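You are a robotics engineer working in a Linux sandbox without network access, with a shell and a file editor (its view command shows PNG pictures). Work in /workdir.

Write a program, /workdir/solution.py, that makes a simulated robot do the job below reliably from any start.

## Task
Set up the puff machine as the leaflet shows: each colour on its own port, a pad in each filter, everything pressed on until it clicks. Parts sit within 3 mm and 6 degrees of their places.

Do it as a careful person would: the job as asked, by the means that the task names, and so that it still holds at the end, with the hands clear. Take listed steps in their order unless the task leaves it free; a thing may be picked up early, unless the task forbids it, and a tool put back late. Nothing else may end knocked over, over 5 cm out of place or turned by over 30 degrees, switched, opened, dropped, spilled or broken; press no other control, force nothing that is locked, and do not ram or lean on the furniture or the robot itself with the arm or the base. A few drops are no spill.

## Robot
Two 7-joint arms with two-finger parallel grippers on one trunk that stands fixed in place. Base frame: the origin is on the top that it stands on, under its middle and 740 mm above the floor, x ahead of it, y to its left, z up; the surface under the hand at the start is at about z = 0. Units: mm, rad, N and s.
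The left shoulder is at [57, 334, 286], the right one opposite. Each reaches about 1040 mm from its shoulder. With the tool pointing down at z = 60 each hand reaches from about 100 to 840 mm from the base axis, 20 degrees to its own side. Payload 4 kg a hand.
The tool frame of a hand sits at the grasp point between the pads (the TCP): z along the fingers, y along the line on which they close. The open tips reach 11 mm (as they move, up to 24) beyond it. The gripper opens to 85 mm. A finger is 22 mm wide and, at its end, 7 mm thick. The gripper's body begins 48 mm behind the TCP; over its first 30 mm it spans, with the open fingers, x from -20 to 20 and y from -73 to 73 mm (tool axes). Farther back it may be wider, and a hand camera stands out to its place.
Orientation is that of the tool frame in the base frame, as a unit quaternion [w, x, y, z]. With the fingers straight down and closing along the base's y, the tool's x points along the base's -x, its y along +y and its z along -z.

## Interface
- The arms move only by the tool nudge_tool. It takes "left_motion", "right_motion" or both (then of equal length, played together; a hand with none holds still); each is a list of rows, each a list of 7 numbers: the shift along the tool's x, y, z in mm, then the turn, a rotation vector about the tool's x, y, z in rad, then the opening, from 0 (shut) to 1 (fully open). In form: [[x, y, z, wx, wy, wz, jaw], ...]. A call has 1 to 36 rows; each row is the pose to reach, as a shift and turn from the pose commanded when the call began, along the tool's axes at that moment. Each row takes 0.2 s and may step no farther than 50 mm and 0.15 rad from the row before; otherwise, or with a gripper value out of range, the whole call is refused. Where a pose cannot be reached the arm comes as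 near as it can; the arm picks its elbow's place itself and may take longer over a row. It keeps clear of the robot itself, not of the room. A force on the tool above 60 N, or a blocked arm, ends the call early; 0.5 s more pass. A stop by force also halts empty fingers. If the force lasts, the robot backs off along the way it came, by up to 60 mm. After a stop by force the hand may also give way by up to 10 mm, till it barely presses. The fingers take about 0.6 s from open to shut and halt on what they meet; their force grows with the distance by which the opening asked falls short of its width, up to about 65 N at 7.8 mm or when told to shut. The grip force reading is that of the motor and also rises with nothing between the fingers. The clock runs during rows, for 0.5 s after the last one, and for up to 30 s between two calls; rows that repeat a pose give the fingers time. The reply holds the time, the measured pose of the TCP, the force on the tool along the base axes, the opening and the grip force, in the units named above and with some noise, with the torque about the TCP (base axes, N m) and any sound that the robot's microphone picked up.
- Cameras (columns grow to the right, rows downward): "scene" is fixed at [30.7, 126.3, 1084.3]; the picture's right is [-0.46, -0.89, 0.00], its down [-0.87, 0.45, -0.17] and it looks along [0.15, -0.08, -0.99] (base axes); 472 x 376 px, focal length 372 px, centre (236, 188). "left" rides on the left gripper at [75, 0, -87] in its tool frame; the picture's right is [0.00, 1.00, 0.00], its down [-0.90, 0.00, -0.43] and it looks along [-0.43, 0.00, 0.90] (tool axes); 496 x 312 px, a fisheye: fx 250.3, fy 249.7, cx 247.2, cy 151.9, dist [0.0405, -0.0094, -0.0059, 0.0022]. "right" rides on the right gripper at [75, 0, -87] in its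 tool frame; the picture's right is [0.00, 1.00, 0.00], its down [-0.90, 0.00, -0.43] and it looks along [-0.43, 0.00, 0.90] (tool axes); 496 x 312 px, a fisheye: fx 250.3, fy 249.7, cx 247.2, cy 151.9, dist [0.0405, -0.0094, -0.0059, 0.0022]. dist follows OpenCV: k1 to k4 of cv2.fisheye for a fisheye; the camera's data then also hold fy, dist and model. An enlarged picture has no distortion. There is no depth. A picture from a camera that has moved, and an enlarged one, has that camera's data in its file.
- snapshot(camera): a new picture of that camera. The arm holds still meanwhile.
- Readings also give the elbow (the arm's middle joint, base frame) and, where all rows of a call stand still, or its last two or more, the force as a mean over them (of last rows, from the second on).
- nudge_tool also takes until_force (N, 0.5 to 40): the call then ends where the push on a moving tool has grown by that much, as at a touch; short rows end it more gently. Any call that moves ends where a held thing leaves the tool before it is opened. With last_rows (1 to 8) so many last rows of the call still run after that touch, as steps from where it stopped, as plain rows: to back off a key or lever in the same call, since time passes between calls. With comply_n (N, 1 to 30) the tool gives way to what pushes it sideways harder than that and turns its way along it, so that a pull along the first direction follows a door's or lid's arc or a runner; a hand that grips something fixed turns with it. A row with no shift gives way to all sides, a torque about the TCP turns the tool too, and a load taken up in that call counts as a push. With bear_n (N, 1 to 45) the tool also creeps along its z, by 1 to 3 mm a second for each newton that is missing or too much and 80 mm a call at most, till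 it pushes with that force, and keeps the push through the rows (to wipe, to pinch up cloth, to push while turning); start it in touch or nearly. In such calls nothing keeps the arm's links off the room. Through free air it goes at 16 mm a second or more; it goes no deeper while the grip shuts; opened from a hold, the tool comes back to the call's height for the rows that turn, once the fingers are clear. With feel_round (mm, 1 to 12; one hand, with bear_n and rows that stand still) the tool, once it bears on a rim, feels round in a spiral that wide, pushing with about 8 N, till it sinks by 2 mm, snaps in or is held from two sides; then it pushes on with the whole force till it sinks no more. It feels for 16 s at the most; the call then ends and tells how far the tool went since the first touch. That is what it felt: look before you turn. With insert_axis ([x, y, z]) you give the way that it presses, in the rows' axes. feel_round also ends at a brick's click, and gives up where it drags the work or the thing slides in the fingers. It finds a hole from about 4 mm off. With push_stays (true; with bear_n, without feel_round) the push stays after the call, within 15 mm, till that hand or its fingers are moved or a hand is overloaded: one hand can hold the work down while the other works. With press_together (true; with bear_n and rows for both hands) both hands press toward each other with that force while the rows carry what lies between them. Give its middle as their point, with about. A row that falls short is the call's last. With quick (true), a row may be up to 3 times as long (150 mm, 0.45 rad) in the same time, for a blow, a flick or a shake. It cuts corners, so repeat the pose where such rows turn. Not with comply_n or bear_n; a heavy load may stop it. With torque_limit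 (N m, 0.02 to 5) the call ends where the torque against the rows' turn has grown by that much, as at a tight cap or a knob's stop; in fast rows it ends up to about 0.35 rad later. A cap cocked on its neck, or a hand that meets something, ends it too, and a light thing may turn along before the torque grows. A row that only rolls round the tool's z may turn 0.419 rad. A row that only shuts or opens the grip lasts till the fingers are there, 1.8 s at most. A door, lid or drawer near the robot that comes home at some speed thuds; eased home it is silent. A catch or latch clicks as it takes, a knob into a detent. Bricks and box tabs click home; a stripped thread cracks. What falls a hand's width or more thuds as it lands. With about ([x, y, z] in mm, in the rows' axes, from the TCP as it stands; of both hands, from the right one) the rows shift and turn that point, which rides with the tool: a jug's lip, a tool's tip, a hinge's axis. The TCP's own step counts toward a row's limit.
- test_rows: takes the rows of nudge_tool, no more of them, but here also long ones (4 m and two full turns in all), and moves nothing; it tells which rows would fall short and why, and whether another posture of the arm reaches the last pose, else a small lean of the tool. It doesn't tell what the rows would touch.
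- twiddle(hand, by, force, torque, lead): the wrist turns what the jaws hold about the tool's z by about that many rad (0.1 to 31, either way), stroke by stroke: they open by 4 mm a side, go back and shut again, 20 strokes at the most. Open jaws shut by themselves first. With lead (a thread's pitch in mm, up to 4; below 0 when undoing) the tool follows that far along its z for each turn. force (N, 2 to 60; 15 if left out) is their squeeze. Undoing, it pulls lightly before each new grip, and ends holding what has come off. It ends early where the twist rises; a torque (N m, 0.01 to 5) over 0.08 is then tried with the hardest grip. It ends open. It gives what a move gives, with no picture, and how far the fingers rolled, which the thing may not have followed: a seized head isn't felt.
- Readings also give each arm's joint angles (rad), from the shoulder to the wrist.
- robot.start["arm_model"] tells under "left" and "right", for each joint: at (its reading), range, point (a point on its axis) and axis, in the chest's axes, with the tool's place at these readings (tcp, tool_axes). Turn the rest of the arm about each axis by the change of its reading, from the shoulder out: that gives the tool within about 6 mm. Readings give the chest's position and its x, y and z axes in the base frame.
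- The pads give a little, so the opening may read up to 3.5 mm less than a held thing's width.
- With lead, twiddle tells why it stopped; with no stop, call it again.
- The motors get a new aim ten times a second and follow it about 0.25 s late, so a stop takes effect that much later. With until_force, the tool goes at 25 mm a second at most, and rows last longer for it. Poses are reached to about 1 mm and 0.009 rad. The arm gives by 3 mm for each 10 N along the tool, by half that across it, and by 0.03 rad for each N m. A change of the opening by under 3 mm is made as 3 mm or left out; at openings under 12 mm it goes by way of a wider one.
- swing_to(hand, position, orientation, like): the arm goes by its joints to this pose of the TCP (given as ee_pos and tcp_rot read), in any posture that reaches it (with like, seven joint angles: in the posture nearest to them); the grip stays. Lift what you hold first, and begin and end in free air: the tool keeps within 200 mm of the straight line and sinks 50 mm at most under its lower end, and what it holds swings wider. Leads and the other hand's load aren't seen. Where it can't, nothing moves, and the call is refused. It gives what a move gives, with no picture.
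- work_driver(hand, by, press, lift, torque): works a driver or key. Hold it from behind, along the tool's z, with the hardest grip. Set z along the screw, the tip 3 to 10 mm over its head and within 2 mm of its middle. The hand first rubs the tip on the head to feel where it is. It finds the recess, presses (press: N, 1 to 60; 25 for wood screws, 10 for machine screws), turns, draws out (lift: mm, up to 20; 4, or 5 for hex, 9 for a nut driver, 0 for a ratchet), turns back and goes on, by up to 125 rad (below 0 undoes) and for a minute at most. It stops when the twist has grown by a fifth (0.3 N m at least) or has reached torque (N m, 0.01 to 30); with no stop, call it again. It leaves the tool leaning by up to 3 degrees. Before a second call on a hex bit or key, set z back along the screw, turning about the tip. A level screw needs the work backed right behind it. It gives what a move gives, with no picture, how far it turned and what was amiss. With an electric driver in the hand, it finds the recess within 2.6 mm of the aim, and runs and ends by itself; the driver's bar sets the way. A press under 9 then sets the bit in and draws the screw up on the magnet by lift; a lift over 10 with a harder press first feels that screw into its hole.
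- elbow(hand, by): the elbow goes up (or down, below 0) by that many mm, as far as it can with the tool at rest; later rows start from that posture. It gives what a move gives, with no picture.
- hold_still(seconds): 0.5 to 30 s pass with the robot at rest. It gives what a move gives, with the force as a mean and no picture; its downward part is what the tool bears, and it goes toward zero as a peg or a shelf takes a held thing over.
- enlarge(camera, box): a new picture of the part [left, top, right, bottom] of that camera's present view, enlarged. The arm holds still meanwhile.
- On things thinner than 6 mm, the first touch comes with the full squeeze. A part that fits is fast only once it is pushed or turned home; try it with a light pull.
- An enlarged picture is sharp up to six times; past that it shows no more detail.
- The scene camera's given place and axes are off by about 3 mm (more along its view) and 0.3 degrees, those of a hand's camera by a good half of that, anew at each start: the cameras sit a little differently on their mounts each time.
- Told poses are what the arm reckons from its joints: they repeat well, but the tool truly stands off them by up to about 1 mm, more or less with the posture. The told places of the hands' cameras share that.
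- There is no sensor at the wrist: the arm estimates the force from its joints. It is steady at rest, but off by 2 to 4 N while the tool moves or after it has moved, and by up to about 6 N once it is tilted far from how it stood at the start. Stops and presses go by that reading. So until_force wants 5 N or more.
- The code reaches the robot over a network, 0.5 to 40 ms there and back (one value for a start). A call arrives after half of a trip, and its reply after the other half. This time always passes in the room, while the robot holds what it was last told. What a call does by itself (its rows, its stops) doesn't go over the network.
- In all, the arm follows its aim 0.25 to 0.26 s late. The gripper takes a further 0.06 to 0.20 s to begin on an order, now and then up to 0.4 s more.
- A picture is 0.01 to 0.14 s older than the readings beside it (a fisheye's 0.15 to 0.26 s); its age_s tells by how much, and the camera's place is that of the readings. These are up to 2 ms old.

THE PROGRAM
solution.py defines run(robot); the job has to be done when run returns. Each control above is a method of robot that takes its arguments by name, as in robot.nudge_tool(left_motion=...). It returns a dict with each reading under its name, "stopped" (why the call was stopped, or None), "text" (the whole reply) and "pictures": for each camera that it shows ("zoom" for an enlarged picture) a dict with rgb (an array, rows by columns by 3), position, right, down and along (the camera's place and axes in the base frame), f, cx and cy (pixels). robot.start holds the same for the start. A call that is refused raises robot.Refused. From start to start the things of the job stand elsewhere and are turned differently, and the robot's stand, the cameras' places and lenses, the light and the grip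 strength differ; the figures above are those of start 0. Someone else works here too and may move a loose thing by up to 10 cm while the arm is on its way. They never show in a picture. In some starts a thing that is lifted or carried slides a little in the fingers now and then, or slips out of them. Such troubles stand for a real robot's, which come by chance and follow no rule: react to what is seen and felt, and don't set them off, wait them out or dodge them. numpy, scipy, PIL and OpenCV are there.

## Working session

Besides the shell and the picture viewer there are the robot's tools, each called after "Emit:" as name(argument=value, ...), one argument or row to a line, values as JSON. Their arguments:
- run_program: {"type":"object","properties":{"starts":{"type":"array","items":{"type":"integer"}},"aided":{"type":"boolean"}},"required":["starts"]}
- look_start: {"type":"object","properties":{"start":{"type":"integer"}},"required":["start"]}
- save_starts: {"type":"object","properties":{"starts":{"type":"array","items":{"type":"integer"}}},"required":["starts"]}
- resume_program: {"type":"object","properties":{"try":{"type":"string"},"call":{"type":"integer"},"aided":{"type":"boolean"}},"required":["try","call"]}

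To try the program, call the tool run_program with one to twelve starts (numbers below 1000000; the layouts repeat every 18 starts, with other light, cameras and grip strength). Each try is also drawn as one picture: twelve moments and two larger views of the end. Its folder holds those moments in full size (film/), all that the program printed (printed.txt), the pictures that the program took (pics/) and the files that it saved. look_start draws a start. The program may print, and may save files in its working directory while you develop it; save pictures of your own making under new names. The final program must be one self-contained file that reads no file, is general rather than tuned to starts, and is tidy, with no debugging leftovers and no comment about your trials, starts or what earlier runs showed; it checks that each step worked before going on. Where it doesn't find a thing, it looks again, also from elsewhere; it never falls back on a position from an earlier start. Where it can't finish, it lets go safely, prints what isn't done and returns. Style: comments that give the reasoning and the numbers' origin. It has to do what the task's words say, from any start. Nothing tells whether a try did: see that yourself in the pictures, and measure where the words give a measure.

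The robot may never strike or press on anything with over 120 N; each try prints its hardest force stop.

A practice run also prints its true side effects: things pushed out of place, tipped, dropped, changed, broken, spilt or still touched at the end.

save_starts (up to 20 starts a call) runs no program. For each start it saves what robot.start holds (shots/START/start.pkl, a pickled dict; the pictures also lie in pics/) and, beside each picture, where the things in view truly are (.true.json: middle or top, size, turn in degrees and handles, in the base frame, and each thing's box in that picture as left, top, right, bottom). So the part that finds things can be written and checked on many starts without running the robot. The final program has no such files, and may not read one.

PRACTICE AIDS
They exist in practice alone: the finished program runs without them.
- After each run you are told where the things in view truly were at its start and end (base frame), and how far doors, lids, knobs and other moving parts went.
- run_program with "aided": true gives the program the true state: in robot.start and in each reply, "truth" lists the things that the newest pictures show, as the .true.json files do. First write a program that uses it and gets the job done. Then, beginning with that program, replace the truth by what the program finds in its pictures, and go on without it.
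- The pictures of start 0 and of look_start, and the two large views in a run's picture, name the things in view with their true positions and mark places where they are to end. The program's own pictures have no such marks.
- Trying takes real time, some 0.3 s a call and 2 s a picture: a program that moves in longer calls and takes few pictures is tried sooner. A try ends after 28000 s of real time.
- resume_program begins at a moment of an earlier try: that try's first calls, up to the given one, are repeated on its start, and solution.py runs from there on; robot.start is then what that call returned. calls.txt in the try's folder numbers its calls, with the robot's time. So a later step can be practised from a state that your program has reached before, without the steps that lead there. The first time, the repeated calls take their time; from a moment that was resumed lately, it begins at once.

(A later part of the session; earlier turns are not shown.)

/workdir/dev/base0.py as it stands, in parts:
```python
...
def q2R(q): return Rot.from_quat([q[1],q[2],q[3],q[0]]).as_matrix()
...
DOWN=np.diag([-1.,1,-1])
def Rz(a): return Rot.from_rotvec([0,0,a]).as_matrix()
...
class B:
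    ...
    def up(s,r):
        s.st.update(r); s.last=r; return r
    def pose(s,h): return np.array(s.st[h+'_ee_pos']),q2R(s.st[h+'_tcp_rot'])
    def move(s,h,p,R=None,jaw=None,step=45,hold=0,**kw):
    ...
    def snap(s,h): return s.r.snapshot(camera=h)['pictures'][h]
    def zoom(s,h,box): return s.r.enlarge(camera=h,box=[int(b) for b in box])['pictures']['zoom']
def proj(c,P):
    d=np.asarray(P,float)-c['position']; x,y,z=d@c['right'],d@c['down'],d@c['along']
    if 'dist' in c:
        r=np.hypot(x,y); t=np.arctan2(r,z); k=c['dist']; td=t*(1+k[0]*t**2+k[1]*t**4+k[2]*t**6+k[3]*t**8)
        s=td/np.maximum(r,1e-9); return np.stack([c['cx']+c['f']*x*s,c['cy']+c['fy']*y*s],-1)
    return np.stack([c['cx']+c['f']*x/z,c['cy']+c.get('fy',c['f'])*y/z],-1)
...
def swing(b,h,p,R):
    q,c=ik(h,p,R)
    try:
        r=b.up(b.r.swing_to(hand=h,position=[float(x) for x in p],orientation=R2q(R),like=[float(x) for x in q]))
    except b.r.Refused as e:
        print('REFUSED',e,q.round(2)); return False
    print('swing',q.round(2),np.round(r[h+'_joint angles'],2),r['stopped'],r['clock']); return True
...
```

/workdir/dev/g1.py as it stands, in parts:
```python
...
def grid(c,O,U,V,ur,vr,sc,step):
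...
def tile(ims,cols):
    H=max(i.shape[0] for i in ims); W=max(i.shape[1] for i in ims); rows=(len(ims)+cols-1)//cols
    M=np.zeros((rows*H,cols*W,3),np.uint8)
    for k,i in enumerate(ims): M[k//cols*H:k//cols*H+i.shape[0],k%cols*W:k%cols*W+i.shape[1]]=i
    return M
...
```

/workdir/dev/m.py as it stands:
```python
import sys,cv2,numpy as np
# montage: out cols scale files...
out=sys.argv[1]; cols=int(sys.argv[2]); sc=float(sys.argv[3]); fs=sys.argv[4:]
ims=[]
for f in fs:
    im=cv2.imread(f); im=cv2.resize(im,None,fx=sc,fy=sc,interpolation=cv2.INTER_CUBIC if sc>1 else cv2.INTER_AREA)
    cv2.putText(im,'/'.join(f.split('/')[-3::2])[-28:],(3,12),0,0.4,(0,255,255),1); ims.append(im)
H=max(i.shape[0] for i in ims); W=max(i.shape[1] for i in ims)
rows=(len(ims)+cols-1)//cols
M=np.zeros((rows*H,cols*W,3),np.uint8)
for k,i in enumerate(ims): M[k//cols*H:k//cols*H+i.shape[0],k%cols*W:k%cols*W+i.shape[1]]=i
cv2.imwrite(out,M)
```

View /workdir/dev/a.png

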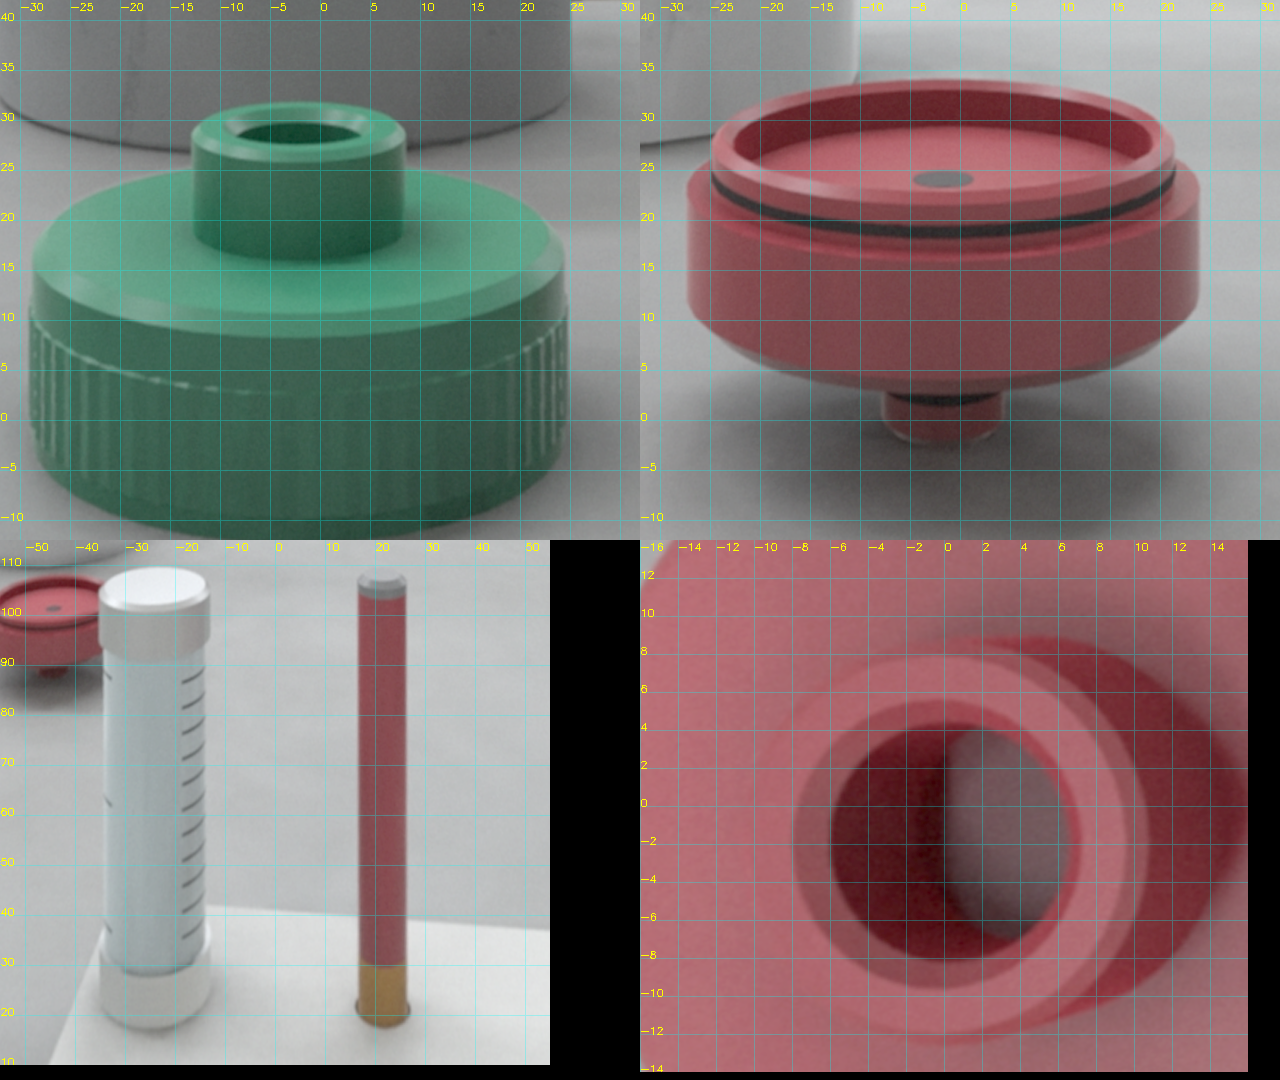

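View /workdir/dev/b.png

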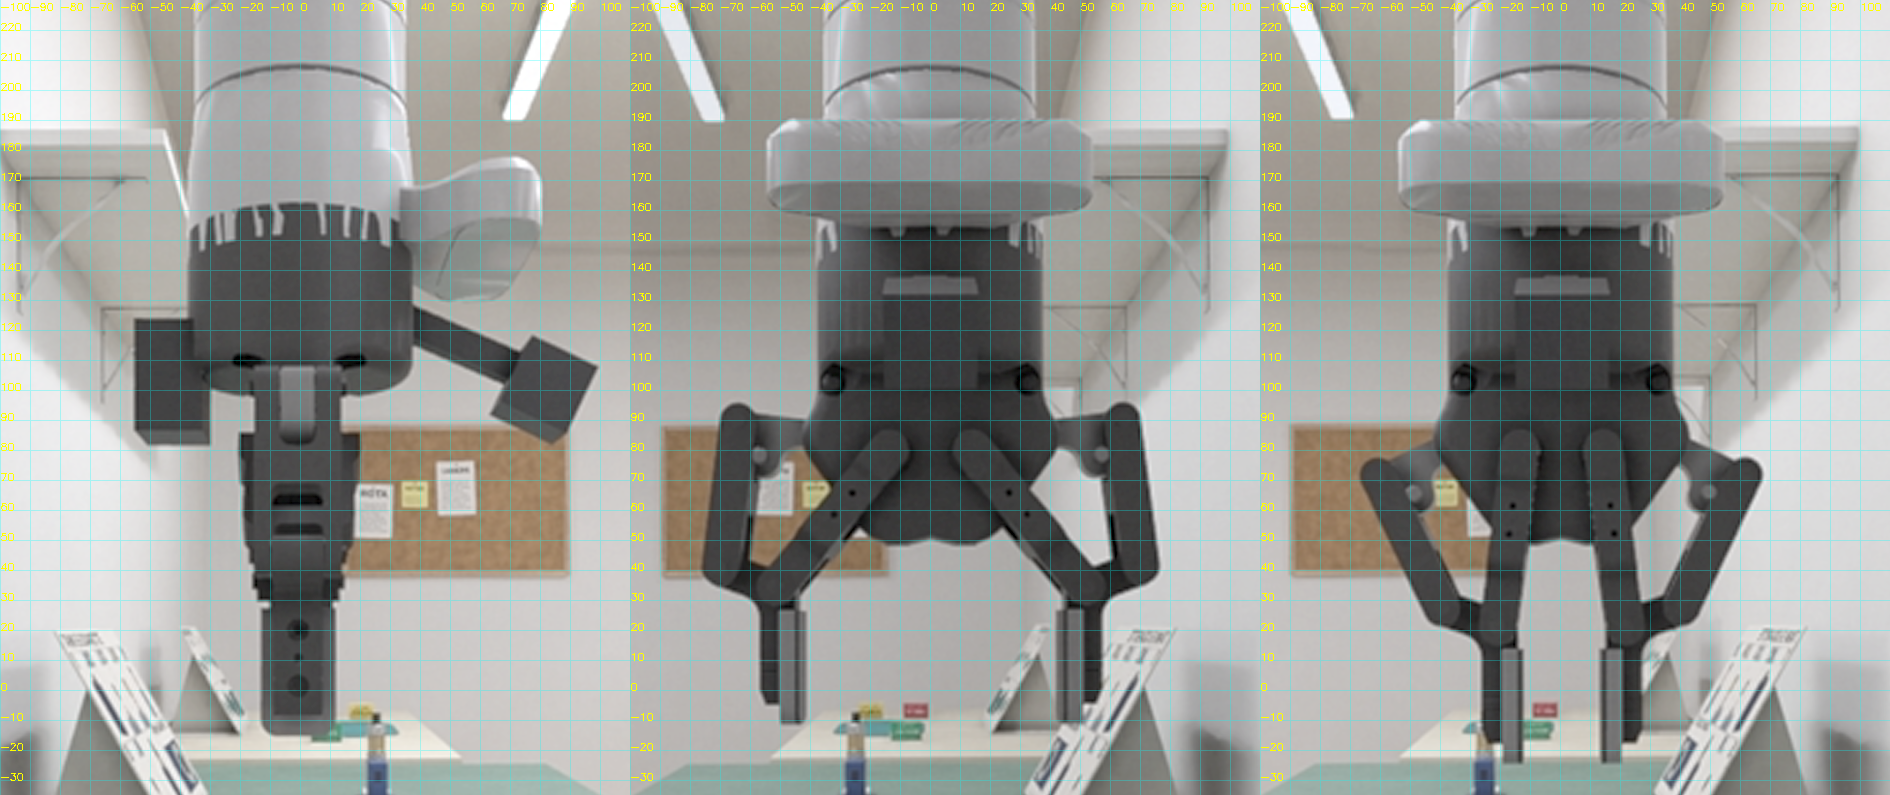

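```bash
mkdir -p /workdir/src; cd /workdir; cat > dev/fit0.py <<'E'
import sys; sys.path.insert(0,'dev')
from base0 import *
from g1 import grid,tile,Z
import cv2
from scipy.optimize import least_squares
np.set_printoptions(precision=2,suppress=True,linewidth=150)
o=pickle.load(open('runs/005_start0/out.pkl','rb'))
c,z=o[0][1],o[0][2]
print({k:v for k,v in c.items() if k!='rgb'}); print({k:v for k,v in z.items() if k!='rgb'})
# hand picked hole centres in the montage (scaled 1932/1984)
s=1984/1932
px={0:[(105,231),(235,231),(383,231)],1:[(709-483,352),(715-483,253),(725-483,103)],2:[(1346-966,275),(1225-966,261),(1083-966,242)],3:[(1749-1449,107),(1715-1449,240),(1686-1449,353)],4:[(103,725-483),(236,726-483),(386,727-483)]}
def res(v):
    r=[]
    for k in px:
        cam=dict(o[k][2]); st=o[k][3]; R=q2R(st['right_tcp_rot'])
        cam['position']=cam['position']+R@v[9:12]; dR=Rot.from_rotvec(R@v[12:15]*0.002).as_matrix()
        for a in('right','down','along'): cam[a]=dR@cam[a]
        r.append((proj(cam,v[:9].reshape(3,3))-np.array(px[k])*s).ravel())
    return np.concatenate(r+[v[9:]*0.4])
f=least_squares(res,np.r_[325,25,60,325,100,60,325,185,60,np.zeros(6)])
P=f.x[:9].reshape(3,3); print(P,f.x[9:],np.abs(f.fun).max(),np.linalg.norm(np.diff(P,axis=0),axis=1))
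U=(P[2]-P[0]); U[2]=0; U/=np.linalg.norm(U); V=np.cross(Z,U)
def cal(k):
    v=f.x;cam=dict(o[k][2]); st=o[k][3]; R=q2R(st['right_tcp_rot'])
    cam['position']=cam['position']+R@v[9:12]; dR=Rot.from_rotvec(R@v[12:15]*0.002).as_matrix()
    for a in('right','down','along'): cam[a]=dR@cam[a]
    return cam
O=P[1]*[1,1,0]
ims=[grid(cal(0),O+Z*48,U,V,(-130,130),(-60,60),3,10),grid(cal(2),O+Z*48,U,V,(-130,130),(-60,60),3,10),grid(cal(4),O,U,Z,(-130,130),(-10,80),3,10),grid(cal(4),O+V*42,U,Z,(-130,130),(-10,80),3,10),
 grid(cal(3),O+Z*3,U,V,(-130,130),(-60,60),3,10),grid(cal(9),np.array([410,-134,24.]),Rz(np.radians(-94))[:,0],Rz(np.radians(-94))[:,1],(-130,130),(-60,60),3,10)]
cv2.imwrite('dev/a.png',tile(ims,2))
E
python3 dev/fit0.py
```

```text
{'position': array([218. , 100.5, 275.6]), 'right': array([0., 1., 0.]), 'down': array([ 0.9 , -0.  ,  0.43]), 'along': array([ 0.43,  0.  , -0.9 ]), 'f': 250.3, 'cx': 247.2, 'cy': 151.9, 'fy': 249.7, 'dist': array([ 0.04, -0.01, -0.01,  0.  ]), 'model': 'fisheye', 'age_s': 0.203}
{'position': array([217.9, 100.6, 275.5]), 'right': array([0., 1., 0.]), 'down': array([ 0.9 , -0.  ,  0.43]), 'along': array([ 0.43,  0.  , -0.9 ]), 'f': 419.1, 'cx': 250.7, 'cy': 249.9, 'age_s': 0.219}
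[[315.29  15.37  54.93]
 [314.92  92.54  55.35]
 [314.87 179.93  55.05]] [-0.04 -2.13 -0.32  1.97 -0.16  0.53] 2.5339894602465733 [77.17 87.39]
```

View /workdir/dev/a.png

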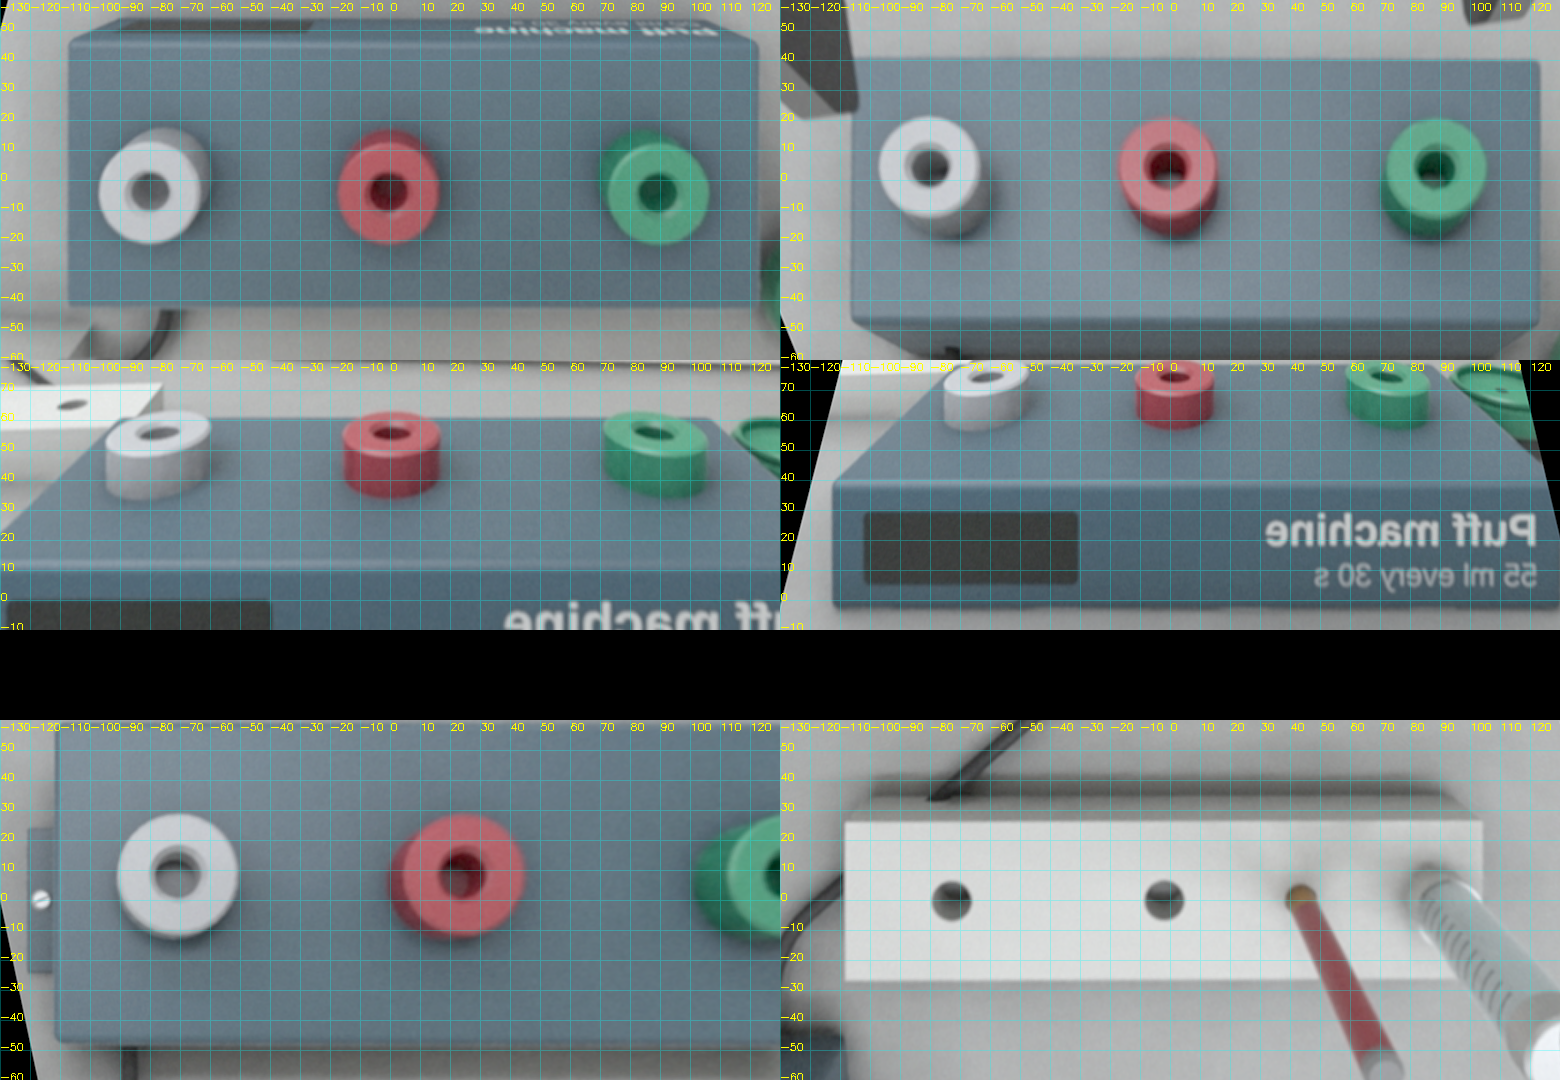

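```bash
cd /workdir; cat >> dev/base0.py <<'E'
def rep(b,h,tag):
    s=b.st; extra=[l for l in b.last['text'].split('\n') if not l.startswith(('left_','right_','chest','clock','left joints','right joints'))]
    print(tag,s['clock'],s[h+'_ee_pos'],'F',s[h+'_force'],'T',s[h+'_torque'],'gap',s[h+'_finger_gap'],s[h+'_grip_force'],extra)
def ext(g): return 11+np.sqrt(57.5**2-(g/2-5.7)**2)-44
def tr(b,name):
    print('   truth',[(t['centre'],t['tilt'],t['foot_top_z']) for t in b.st['truth'] if t['name']==name])
def fine(b,h,p,R):
    for i in range(2): b.move(h,p,R)
def down(b,h,d,n=None,**kw):
    p,R=b.pose(h); v=R.T@np.array([0,0,-d]); n=n or int(np.ceil(abs(d)/2))
    return b.up(b.r.nudge_tool(**{h+'_motion':[[*map(float,v*k/n),0,0,0,b.jaw[h]] for k in range(1,n+1)]},**kw))
def grip(b,h,j):
    b.jaw[h]=j; return b.up(b.r.nudge_tool(**{h+'_motion':[[0,0,0,0,0,0,j]]}))
E
cat dev/base0.py > solution.py; cat >> solution.py <<'E'
def run(robot):
    b=B(robot); out=[]
    PORT=np.array([314.9,92.5,55.])
    def shot(h):
        z=b.zoom(h,[170,130,326,286]); out.append((z,{k:v for k,v in b.st.items() if k.startswith(h)}))
    def put(h,name,P,w,tipz,yaw,yaw2,foot,seat,jaw=0.,off=(0,0)):
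        R=Rz(yaw)@DOWN; z=tipz+ext(w); b.jaw[h]=min(1,(w+20)/85)
        swing(b,h,[P[0],P[1],200],R); fine(b,h,[P[0],P[1],z+50],R); fine(b,h,[P[0],P[1],z],R); rep(b,h,'at')
        grip(b,h,jaw); rep(b,h,'grip'); b.move(h,[P[0],P[1],180],R); rep(b,h,'lift'); shot(h); tr(b,name)
        R=Rz(yaw2)@DOWN; zz=z-foot+seat; T=PORT[:2]+off
        b.move(h,[*T,zz+60],R); fine(b,h,[*T,zz+16],R); rep(b,h,'above; seat z %.1f'%zz); shot(h); tr(b,name)
        down(b,h,20,until_force=7); rep(b,h,'touch')
        for f in (10,10,10,10):
            down(b,h,8,until_force=f); rep(b,h,'press')
            if 'click' in b.last['text'] or 'pad' in name: break
        shot(h); tr(b,name)
        down(b,h,-2); rep(b,h,'ease')
        grip(b,h,min(1,(w+20)/85)); rep(b,h,'open'); b.move(h,[*T,zz+70],R); shot(h); tr(b,name)
    swing(b,'right',[330,-600,350],Rz(-2)@DOWN)
    put('left','red filter cup',[214,-291],50,11,-3.5,-3.5,0,45)
    swing(b,'left',[330,450,350],Rz(-3)@DOWN)
    put('right','filter pad',[345,-349],39,6.5,-1.57,-1.57,0,69,jaw=36/85)
    put('right','red filter cover',[155,64],52,5,-2.6,-2.6,0,68)
    pickle.dump(out,open('out.pkl','wb'))
E
```

```text
(no output)
```

Emit:
run_program(
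  starts=[0],
  aided=true,
)

```text
start 0: the program ran to its end; ended at 87 s after 65 calls; force stops 0; side effects: none; picture: runs/006_start0/film.png
truly, at the start (base frame, mm): filter pad middle [234.0, 426.0, 7.0], turned 8.0 degrees; filter pad middle [345.0, -349.0, 7.0], turned 5.0 degrees; green filter cup middle [369.0, 257.0, 15.0], turned 35.0 degrees; green filter cover middle [146.0, -19.0, 15.0], turned -99.0 degrees; green seal middle [419.0, -344.0, 10.0], turned 125.0 degrees; green e-cigarette middle [336.0, 433.0, 56.0], turned -87.0 degrees; red filter cup middle [214.0, -291.0, 15.0], turned 24.0 degrees; red filter cover middle [155.0, 64.0, 15.0], turned -119.0 degrees; red seal middle [396.0, 390.0, 9.0], turned -121.0 degrees; red e-cigarette middle [407.0, -179.0, 56.0], turned -94.0 degrees; flow tube middle [404.0, -223.0, 58.0], turned -94.0 degrees; puff machine leaflet middle [631.0, 219.0, 133.0], turned -86.0 degrees; parts block middle [410.0, -134.0, 12.0], turned -94.0 degrees; parts block middle [338.0, 388.0, 12.0], turned -87.0 degrees
truly, at the end (base frame, mm): filter pad middle [234.0, 426.0, 7.0], turned 8.0 degrees; filter pad middle [315.0, 92.0, 81.0], turned 4.0 degrees; green filter cup middle [369.0, 257.0, 15.0], turned 35.0 degrees; green filter cover middle [146.0, -19.0, 15.0], turned -99.0 degrees; green seal middle [419.0, -344.0, 10.0], turned 125.0 degrees; green e-cigarette middle [336.0, 433.0, 56.0], turned -87.0 degrees; red filter cup middle [315.0, 92.0, 64.0], turned 24.0 degrees; red filter cover middle [315.0, 92.0, 88.0], turned -120.0 degrees; red seal middle [396.0, 390.0, 9.0], turned -121.0 degrees; red e-cigarette middle [407.0, -179.0, 56.0], turned -94.0 degrees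; flow tube middle [404.0, -223.0, 58.0], turned -94.0 degrees; parts block middle [410.0, -134.0, 12.0], turned -94.0 degrees; parts block middle [338.0, 388.0, 12.0], turned -87.0 degrees; puff machine leaflet middle [631.0, 219.0, 133.0], turned -86.0 degrees
got"]
   truth [([234.0, 426.0, 7.0], 0, [0.0, 14.0]), ([315.0, 94.0, 81.0], 4, [72.0, 89.0])]
ease 58.4 [314.7, 92.9, 104.9] F [-0.5, 2.4, -3.4] T [-0.01, -0.11, 0.04] gap 39.6 18.5 []
open 59.3 [314.7, 92.8, 105.0] F [0.3, 1.2, -2.9] T [-0.04, -0.09, 0.06] gap 59.6 0.0 []
   truth [([234.0, 426.0, 7.0], 0, [0.0, 14.0]), ([315.0, 93.0, 81.0], 3, [73.0, 89.0])]
swing [ 1.33  0.34 -0.    1.81 -0.    0.99 -0.79] [ 1.3   0.35 -0.05  1.81  0.02  0.99 -0.81] None 64.5
at 68.1 [154.7, 64.2, 25.8] F [-0.7, 1.9, -1.8] T [-0.22, -0.2, 0.26] gap 72.4 0.0 []
grip 69.7 [154.6, 64.1, 25.8] F [-0.7, 1.6, -1.6] T [-0.17, -0.19, 0.27] gap 52.0 63.9 []
lift 71.1 [155.4, 63.0, 180.2] F [1.3, 1.4, -1.6] T [-0.14, -0.05, 0.23] gap 52.0 64.3 []
   truth [([155.0, 63.0, 169.0], 0, [154.0, 184.0])]
above; seat z 93.8 75.4 [315.0, 92.7, 110.5] F [-1.1, -0.5, -2.0] T [0.0, -0.32, 0.28] gap 52.0 64.7 []
   truth [([315.0, 93.0, 99.0], 0, [84.0, 114.0])]
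touch 77.6 [314.8, 92.7, 101.0] F [-0.1, 0.3, 0.0] T [-0.08, -0.01, 0.3] gap 52.0 64.1 ["stopped in row 8 (right hand): the force on the tool changed by as much as was asked; the commanded pose now lies on the row's line, as far along as the tool got"]
press 79.0 [314.6, 92.2, 99.3] F [-0.1, -0.7, -3.1] T [0.04, -0.06, 0.22] gap 52.0 63.5 ['heard: snap', "stopped in row 4 (right hand): the force on the tool changed by as much as was asked; the commanded pose now lies on the row's line, as far along as the tool got"]
press 80.4 [314.6, 92.3, 99.3] F [0.1, 0.0, -2.2] T [0.05, -0.05, 0.24] gap 52.0 63.9 ["stopped in row 4 (right hand): the force on the tool changed by as much as was asked; the commanded pose now lies on the row's line, as far along as the tool got"]
press 81.8 [314.6, 92.3, 99.3] F [0.1, -0.2, -2.0] T [0.04, 0.09, 0.26] gap 52.0 63.9 ["stopped in row 4 (right hand): the force on the tool changed by as much as was asked; the commanded pose now lies on the row's line, as far along as the tool got"]
press 83.2 [314.6, 92.3, 99.3] F [0.0, 0.2, -1.9] T [-0.06, -0.05, 0.33] gap 52.0 64.3 ["stopped in row 4 (right hand): the force on the tool changed by as much as was asked; the commanded pose now lies on the row's line, as far along as the tool got"]
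   truth [([315.0, 92.0, 88.0], 0, [74.0, 103.0])]
ease 84.0 [314.7, 92.4, 99.3] F [-0.4, -0.9, -6.6] T [0.01, -0.08, 0.33] gap 52.0 63.9 []
open 85.5 [314.7, 92.4, 99.4] F [0.4, 0.6, -2.5] T [0.06, -0.14, 0.35] gap 72.4 0.1 []
   truth [([315.0, 92.0, 88.0], 0, [74.0, 103.0])]
```

```bash
cd /workdir; R=$(ls -d runs/*|tail -1); cat $R/printed.txt | cut -c1-330 | head -40; python3 dev/m.py dev/a.png 4 0.7 $(ls $R/pics/*zoom*.png)
```

```text
swing [-0.79  0.17 -0.    1.53 -0.    1.44  1.93] [-0.74  0.17  0.07  1.54 -0.01  1.44  1.95] None 4.1
swing [ 1.33  0.89  0.    0.8   0.    1.44 -0.97] [ 1.31  0.9  -0.03  0.8   0.02  1.44 -0.97] None 14.0
at 17.6 [214.4, -290.0, 32.1] F [2.6, -0.7, 0.3] T [0.23, 0.39, -0.25] gap 70.4 0.1 []
grip 19.2 [214.4, -290.1, 32.5] F [2.5, -0.6, 0.3] T [0.2, 0.37, -0.28] gap 48.8 65.1 []
lift 20.7 [213.3, -291.1, 179.4] F [1.6, -1.7, -0.2] T [0.16, 0.19, 0.01] gap 48.8 64.2 []
   truth [([213.0, -291.0, 162.0], 1, [146.0, 177.0])]
above; seat z 77.2 24.8 [314.9, 92.4, 93.3] F [1.5, -0.2, 0.3] T [-0.1, 0.23, 0.0] gap 48.8 64.5 []
   truth [([315.0, 93.0, 76.0], 1, [61.0, 91.0])]
touch 26.9 [315.1, 91.9, 84.8] F [2.3, -0.5, 0.7] T [-0.18, 0.39, -0.14] gap 48.8 64.7 ["stopped in row 8 (left hand): the force on the tool changed by as much as was asked; the commanded pose now lies on the row's line, as far along as the tool got"]
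press 28.2 [315.0, 91.9, 83.3] F [2.5, -0.7, -1.0] T [-0.2, 0.45, -0.11] gap 48.8 64.3 ["stopped in row 4 (left hand): the force on the tool changed by as much as was asked; the commanded pose now lies on the row's line, as far along as the tool got"]
press 29.7 [314.8, 92.0, 82.1] F [2.8, -0.7, 1.0] T [-0.15, 0.45, -0.19] gap 48.8 64.8 ["stopped in row 4 (left hand): the force on the tool changed by as much as was asked; the commanded pose now lies on the row's line, as far along as the tool got"]
press 31.0 [314.7, 92.0, 81.6] F [4.8, -1.4, -0.1] T [-0.16, 0.38, -0.19] gap 48.8 64.7 ["stopped in row 4 (left hand): the force on the tool changed by as much as was asked; the commanded pose now lies on the row's line, as far along as the tool got"]
press 32.3 [314.7, 92.0, 81.6] F [3.4, -0.8, 1.2] T [-0.14, 0.39, -0.2] gap 48.8 64.8 ["stopped in row 4 (left hand): the force on the tool changed by as much as was asked; the commanded pose now lies on the row's line, as far along as the tool got"]
   truth [([315.0, 92.0, 64.0], 1, [49.0, 79.0])]
ease 33.1 [314.7, 92.1, 81.7] F [4.5, -3.4, -4.5] T [-0.21, 0.36, -0.19] gap 48.8 65.0 []
open 34.4 [314.7, 92.1, 81.6] F [2.5, -0.3, 1.0] T [-0.09, 0.45, -0.15] gap 70.4 0.0 []
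   truth [([315.0, 92.0, 64.0], 1, [49.0, 79.0])]
swing [-0.42 -0.04 -0.    1.76  0.    1.42  0.28] [-0.21 -0.04  0.21  1.76  0.    1.42  0.28] None 39.0
swing [-0.07  0.09 -0.    2.15 -0.    0.9   1.64] [-0.09  0.09 -0.03  2.15  0.01  0.9   1.63] None 41.5
at 45.0 [344.6, -348.9, 29.3] F [0.0, 0.2, -1.8] T [0.06, -0.13, 0.31] gap 59.2 0.0 []
grip 46.6 [344.4, -349.1, 29.5] F [0.4, 1.3, -1.5] T [-0.14, 0.05, 0.28] gap 39.6 19.0 []
lift 48.0 [344.7, -349.1, 180.1] F [-0.2, 1.6, -1.7] T [-0.37, -0.03, 0.18] gap 39.6 18.7 []
   truth [([234.0, 426.0, 7.0], 0, [0.0, 14.0]), ([345.0, -349.0, 158.0], 0, [151.0, 165.0])]
above; seat z 98.3 53.8 [314.9, 92.9, 113.2] F [0.3, 1.5, -3.2] T [-0.02, -0.14, 0.18] gap 39.6 19.0 []
   truth [([234.0, 426.0, 7.0], 0, [0.0, 14.0]), ([315.0, 93.0, 91.0], 0, [84.0, 98.0])]
touch 55.9 [314.6, 92.5, 103.6] F [-1.1, 1.0, -1.0] T [-0.02, -0.11, 0.22] gap 39.6 19.0 ["stopped in row 8 (right hand): the force on the tool changed by as much as was asked; the commanded pose now lies on the row's line, as far along as the tool got"]
press 57.6 [314.5, 93.8, 103.0] F [-0.4, 0.5, -1.9] T [-0.02, -0.41, 0.22] gap 39.6 18.6 ["stopped in row 4 (right hand): the force on the tool changed by as much as was asked; the commanded pose now lies on the row's line, as far along as the tool got"]
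   truth [([234.0, 426.0, 7.0], 0, [0.0, 14.0]), ([315.0, 94.0, 81.0], 4, [72.0, 89.0])]
ease 58.4 [314.7, 92.9, 104.9] F [-0.5, 2.4, -3.4] T [-0.01, -0.11, 0.04] gap 39.6 18.5 []
open 59.3 [314.7, 92.8, 105.0] F [0.3, 1.2, -2.9] T [-0.04, -0.09, 0.06] gap 59.6 0.0 []
   truth [([234.0, 426.0, 7.0], 0, [0.0, 14.0]), ([315.0, 93.0, 81.0], 3, [73.0, 89.0])]
swing [ 1.33  0.34 -0.    1.81 -0.    0.99 -0.79] [ 1.3   0.35 -0.05  1.81  0.02  0.99 -0.81] None 64.5
at 68.1 [154.7, 64.2, 25.8] F [-0.7, 1.9, -1.8] T [-0.22, -0.2, 0.26] gap 72.4 0.0 []
grip 69.7 [154.6, 64.1, 25.8] F [-0.7, 1.6, -1.6] T [-0.17, -0.19, 0.27] gap 52.0 63.9 []
lift 71.1 [155.4, 63.0, 180.2] F [1.3, 1.4, -1.6] T [-0.14, -0.05, 0.23] gap 52.0 64.3 []
   truth [([155.0, 63.0, 169.0], 0, [154.0, 184.0])]
above; seat z 93.8 75.4 [315.0, 92.7, 110.5] F [-1.1, -0.5, -2.0] T [0.0, -0.32, 0.28] gap 52.0 64.7 []
   truth [([315.0, 93.0, 99.0], 0, [84.0, 114.0])]
touch 77.6 [314.8, 92.7, 101.0] F [-0.1, 0.3, 0.0] T [-0.08, -0.01, 0.3] gap 52.0 64.1 ["stopped in row 8 (right hand): the force on the tool changed by as much as was asked; the commanded pose now lies on the row's line, as far along as the tool got"]
press 79.0 [314.6, 92.2, 99.3] F [-0.1, -0.7, -3.1] T [0.04, -0.06, 0.22] gap 52.0 63.5 ['heard: snap', "stopped in row 4 (right hand): the force on the tool changed by as much as was asked; the commanded pose now lies on the row's line, as far along as the tool got"]
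```

View /workdir/dev/a.png

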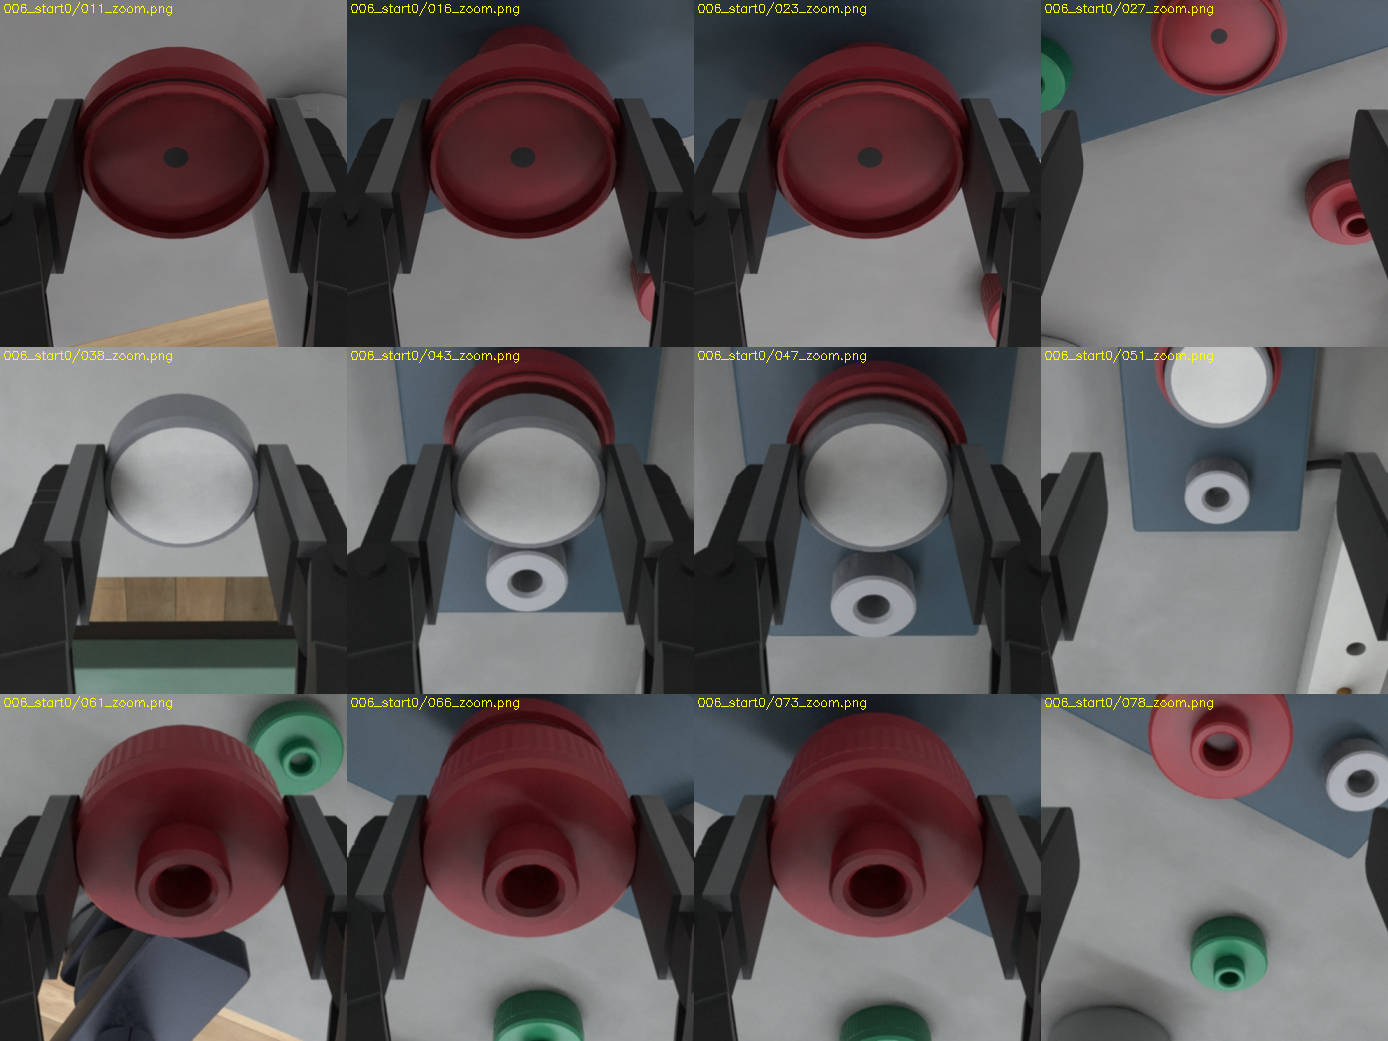

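```bash
cd /workdir; sed -n 8,24p runs/006_start0/calls.txt | tr '\n' ';'; cat >> dev/base0.py <<'E'
def rep(b,h,tag):
    s=b.st; extra=[l[:60] for l in b.last['text'].split('\n') if not l.startswith(('left_','right_','chest','clock','left joints','right joints'))]
    print(tag,s[h+'_ee_pos'],'F',s[h+'_force'],'gap',s[h+'_finger_gap'],extra)
E
cat dev/base0.py > solution.py; cat >> solution.py <<'E'
def run(robot):
    b=B(robot); out=[]
    b.jaw['left']=0
    PORT=np.array([314.9,92.5,55.])
    def press(h,name,n,fmax=48):
        for i in range(n):
            down(b,h,2,n=2); rep(b,h,'p')
            if b.st[h+'_force'][2]>fmax or b.st['stopped']: break
        b.snap(h); tr(b,name)
    def put(h,name,P,w,tipz,yaw,yaw2,seat,jaw=0.,fmax=48):
        R=Rz(yaw)@DOWN; z=tipz+ext(w); b.jaw[h]=min(1,(w+20)/85)
        swing(b,h,[P[0],P[1],200],R); fine(b,h,[P[0],P[1],z+50],R); fine(b,h,[P[0],P[1],z],R)
        grip(b,h,jaw); b.move(h,[P[0],P[1],180],R)
        R=Rz(yaw2)@DOWN; zz=z+seat; T=PORT[:2]
        b.move(h,[*T,zz+60],R); fine(b,h,[*T,zz+16],R); rep(b,h,name+' above; seat z %.1f'%zz)
        down(b,h,20,until_force=7); rep(b,h,'touch')
        press(h,name,14,fmax)
        down(b,h,-0.3*b.st[h+'_force'][2]); rep(b,h,'ease')
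        grip(b,h,min(1,(w+20)/85)); b.move(h,[*T,zz+70],R); b.snap(h); tr(b,name)
    down(b,'left',20,until_force=7); rep(b,'left','touch')
    press('left','red filter cup',14)
    down(b,'left',-0.3*b.st['left_force'][2]); rep(b,'left','ease')
    grip(b,'left',0.85); down(b,'left',-90,n=3)
    swing(b,'left',[330,450,350],Rz(-3)@DOWN)
    put('right','filter pad',[345,-349],39,6.5,-1.57,-1.57,73,jaw=36/85,fmax=12)
    put('right','red filter cover',[155,64],52,5,-2.6,-2.6,73)
E
```

```text
8 20.7 s nudge_tool;9 20.8 s enlarge;10 23.3 s nudge_tool;11 24.0 s nudge_tool;12 24.8 s nudge_tool;13 24.8 s enlarge;14 26.9 s nudge_tool;15 28.2 s nudge_tool;16 29.7 s nudge_tool;17 31.0 s nudge_tool;18 32.3 s nudge_tool;19 32.3 s enlarge;20 33.1 s nudge_tool;21 34.4 s nudge_tool;22 35.4 s nudge_tool;23 35.4 s enlarge;24 39.0 s swing_to;
```

Emit:
resume_program(
  try="006_start0",
  call=12,
  aided=true,
)

```text
start 0: the program ran to its end; ended at 106 s after 70 calls; force stops 0; side effects: none; picture: runs/007_start0/film.png
truly, at the start (base frame, mm): filter pad middle [234.0, 426.0, 7.0], turned 8.0 degrees; filter pad middle [345.0, -349.0, 7.0], turned 5.0 degrees; green filter cup middle [369.0, 257.0, 15.0], turned 35.0 degrees; green filter cover middle [146.0, -19.0, 15.0], turned -99.0 degrees; green seal middle [419.0, -344.0, 10.0], turned 125.0 degrees; green e-cigarette middle [336.0, 433.0, 56.0], turned -87.0 degrees; red filter cup middle [214.0, -291.0, 15.0], turned 24.0 degrees; red filter cover middle [155.0, 64.0, 15.0], turned -119.0 degrees; red seal middle [396.0, 390.0, 9.0], turned -121.0 degrees; red e-cigarette middle [407.0, -179.0, 56.0], turned -94.0 degrees; flow tube middle [404.0, -223.0, 58.0], turned -94.0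 degrees; puff machine leaflet middle [631.0, 219.0, 133.0], turned -86.0 degrees; parts block middle [410.0, -134.0, 12.0], turned -94.0 degrees; parts block middle [338.0, 388.0, 12.0], turned -87.0 degrees
truly, at the end (base frame, mm): filter pad middle [234.0, 426.0, 7.0], turned 8.0 degrees; green filter cup middle [369.0, 257.0, 15.0], turned 35.0 degrees; green filter cover middle [146.0, -19.0, 15.0], turned -99.0 degrees; green seal middle [419.0, -344.0, 10.0], turned 125.0 degrees; green e-cigarette middle [336.0, 433.0, 56.0], turned -87.0 degrees; red filter cup middle [315.0, 92.0, 59.0], turned 24.0 degrees; red filter cover middle [315.0, 92.0, 83.0], turned -119.0 degrees; red seal middle [396.0, 390.0, 9.0], turned -121.0 degrees; red e-cigarette middle [407.0, -179.0, 56.0], turned -94.0 degrees; flow tube middle [404.0, -223.0, 58.0], turned -94.0 degrees; parts block middle [410.0, -134.0, 12.0], turned -94.0 degrees; parts block middle [338.0, 388.0, 12.0], turned -87.0 degrees; puff machine leaflet middle [631.0, 219.0, 133.0], turned -86.0 degrees
.0] gap 48.8 []
p [314.9, 92.0, 79.9] F [-3.0, 4.1, 27.6] gap 48.8 []
p [314.9, 92.1, 76.1] F [-0.8, 2.8, 23.4] gap 48.8 ['heard: snap']
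p [314.9, 92.1, 76.1] F [-2.6, 4.1, 27.6] gap 48.8 []
p [315.0, 92.1, 76.1] F [-3.3, 5.3, 32.6] gap 48.8 []
p [315.0, 92.2, 76.0] F [-4.0, 6.2, 37.3] gap 48.8 []
p [315.0, 92.2, 75.9] F [-3.3, 6.2, 41.8] gap 48.8 []
p [315.0, 92.2, 75.8] F [-4.4, 6.6, 46.7] gap 48.8 []
   truth [([315.0, 92.0, 59.0], 0, [44.0, 73.0])]
ease [315.0, 92.2, 75.8] F [-0.4, 1.8, 13.0] gap 48.8 []
swing [-0.42 -0.04 -0.    1.76  0.    1.42  0.28] [-0.39 -0.04  0.03  1.76  0.    1.42  0.28] None 48.4
swing [-0.07  0.09 -0.    2.15 -0.    0.9   1.64] [-0.11  0.09 -0.05  2.15  0.01  0.9   1.64] None 50.8
filter pad above; seat z 102.3 [313.9, 92.5, 117.1] F [0.5, 0.5, 0.8] gap 39.6 []
touch [314.6, 92.6, 97.8] F [-0.3, 0.7, -0.6] gap 39.6 []
p [314.6, 92.6, 97.8] F [-1.6, -0.5, 3.5] gap 39.6 []
p [314.6, 92.6, 97.7] F [-2.2, -1.6, 7.1] gap 39.6 []
p [314.6, 92.6, 97.7] F [-2.8, -2.8, 11.0] gap 39.6 []
p [314.7, 92.7, 97.6] F [-3.2, -4.0, 14.7] gap 39.6 []
   truth [([234.0, 426.0, 7.0], 0, [0.0, 14.0]), ([315.0, 93.0, 75.0], 0, [68.0, 82.0])]
ease [314.7, 92.7, 97.6] F [-2.1, -1.7, 7.4] gap 39.6 []
   truth [([234.0, 426.0, 7.0], 0, [0.0, 14.0]), ([315.0, 92.0, 75.0], 0, [68.0, 82.0])]
swing [ 1.33  0.34 -0.    1.81 -0.    0.99 -0.79] [ 1.3   0.35 -0.04  1.8   0.02  0.99 -0.81] None 77.2
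red filter cover above; seat z 98.8 [316.1, 91.9, 114.3] F [1.9, 0.3, -1.4] gap 52.0 []
touch [315.1, 91.9, 95.1] F [-0.3, 2.2, -0.8] gap 52.0 []
p [315.2, 92.1, 95.0] F [-0.9, 0.9, 2.4] gap 52.0 []
p [315.4, 92.7, 95.0] F [-1.3, 0.2, 6.1] gap 52.0 []
p [315.4, 92.7, 94.9] F [-1.7, 0.1, 9.7] gap 52.0 []
p [315.5, 92.3, 93.8] F [-2.4, -2.4, 12.3] gap 52.0 ['heard: snap']
p [315.5, 92.3, 93.8] F [-3.1, -3.5, 16.3] gap 52.0 []
p [315.5, 92.3, 93.8] F [-3.6, -4.5, 20.0] gap 52.0 []
p [315.5, 92.3, 93.8] F [-4.4, -5.4, 23.8] gap 52.0 []
p [315.5, 92.3, 93.8] F [-5.2, -6.6, 27.8] gap 52.0 []
p [315.5, 92.4, 93.7] F [-5.9, -8.1, 31.4] gap 52.0 []
p [315.7, 92.5, 93.0] F [-6.0, -8.8, 33.3] gap 52.0 []
p [315.9, 92.8, 91.8] F [-6.6, -7.8, 33.5] gap 52.0 []
p [316.3, 92.9, 89.7] F [-4.5, -8.6, 34.2] gap 52.0 []
p [316.7, 93.3, 87.2] F [-4.4, -8.8, 32.6] gap 52.0 []
p [316.7, 93.3, 87.2] F [-4.6, -9.0, 36.7] gap 52.0 []
   truth [([315.0, 92.0, 83.0], 0, [68.0, 97.0])]
ease [316.6, 93.2, 87.2] F [-0.9, -2.9, 15.8] gap 52.0 []
   truth [([315.0, 92.0, 83.0], 0, [68.0, 97.0])]
```

```bash
cd /workdir; R=$(ls -d runs/*|tail -1); cat $R/printed.txt | cut -c1-200 | head -22
```

```text
touch [314.9, 91.7, 84.8] F [2.1, -0.4, 0.4] gap 48.8 ['stopped in row 7 (left hand): the force on the tool changed ']
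p [314.9, 91.8, 84.8] F [0.3, -1.1, 5.2] gap 48.8 []
p [315.0, 91.8, 84.4] F [-0.1, -0.5, 9.0] gap 48.8 []
p [315.0, 91.9, 83.8] F [-0.6, -0.4, 11.0] gap 48.8 []
p [314.8, 92.1, 81.8] F [-0.4, 1.6, 13.1] gap 48.8 []
p [314.9, 92.1, 81.2] F [-1.1, 2.2, 17.6] gap 48.8 []
p [314.9, 92.1, 81.0] F [-2.3, 1.4, 20.3] gap 48.8 []
p [314.9, 92.0, 80.2] F [-3.3, 2.4, 25.0] gap 48.8 []
p [314.9, 92.0, 79.9] F [-3.0, 4.1, 27.6] gap 48.8 []
p [314.9, 92.1, 76.1] F [-0.8, 2.8, 23.4] gap 48.8 ['heard: snap']
p [314.9, 92.1, 76.1] F [-2.6, 4.1, 27.6] gap 48.8 []
p [315.0, 92.1, 76.1] F [-3.3, 5.3, 32.6] gap 48.8 []
p [315.0, 92.2, 76.0] F [-4.0, 6.2, 37.3] gap 48.8 []
p [315.0, 92.2, 75.9] F [-3.3, 6.2, 41.8] gap 48.8 []
p [315.0, 92.2, 75.8] F [-4.4, 6.6, 46.7] gap 48.8 []
   truth [([315.0, 92.0, 59.0], 0, [44.0, 73.0])]
ease [315.0, 92.2, 75.8] F [-0.4, 1.8, 13.0] gap 48.8 []
swing [-0.42 -0.04 -0.    1.76  0.    1.42  0.28] [-0.39 -0.04  0.03  1.76  0.    1.42  0.28] None 48.4
swing [-0.07  0.09 -0.    2.15 -0.    0.9   1.64] [-0.11  0.09 -0.05  2.15  0.01  0.9   1.64] None 50.8
filter pad above; seat z 102.3 [313.9, 92.5, 117.1] F [0.5, 0.5, 0.8] gap 39.6 []
touch [314.6, 92.6, 97.8] F [-0.3, 0.7, -0.6] gap 39.6 []
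p [314.6, 92.6, 97.8] F [-1.6, -0.5, 3.5] gap 39.6 []
```

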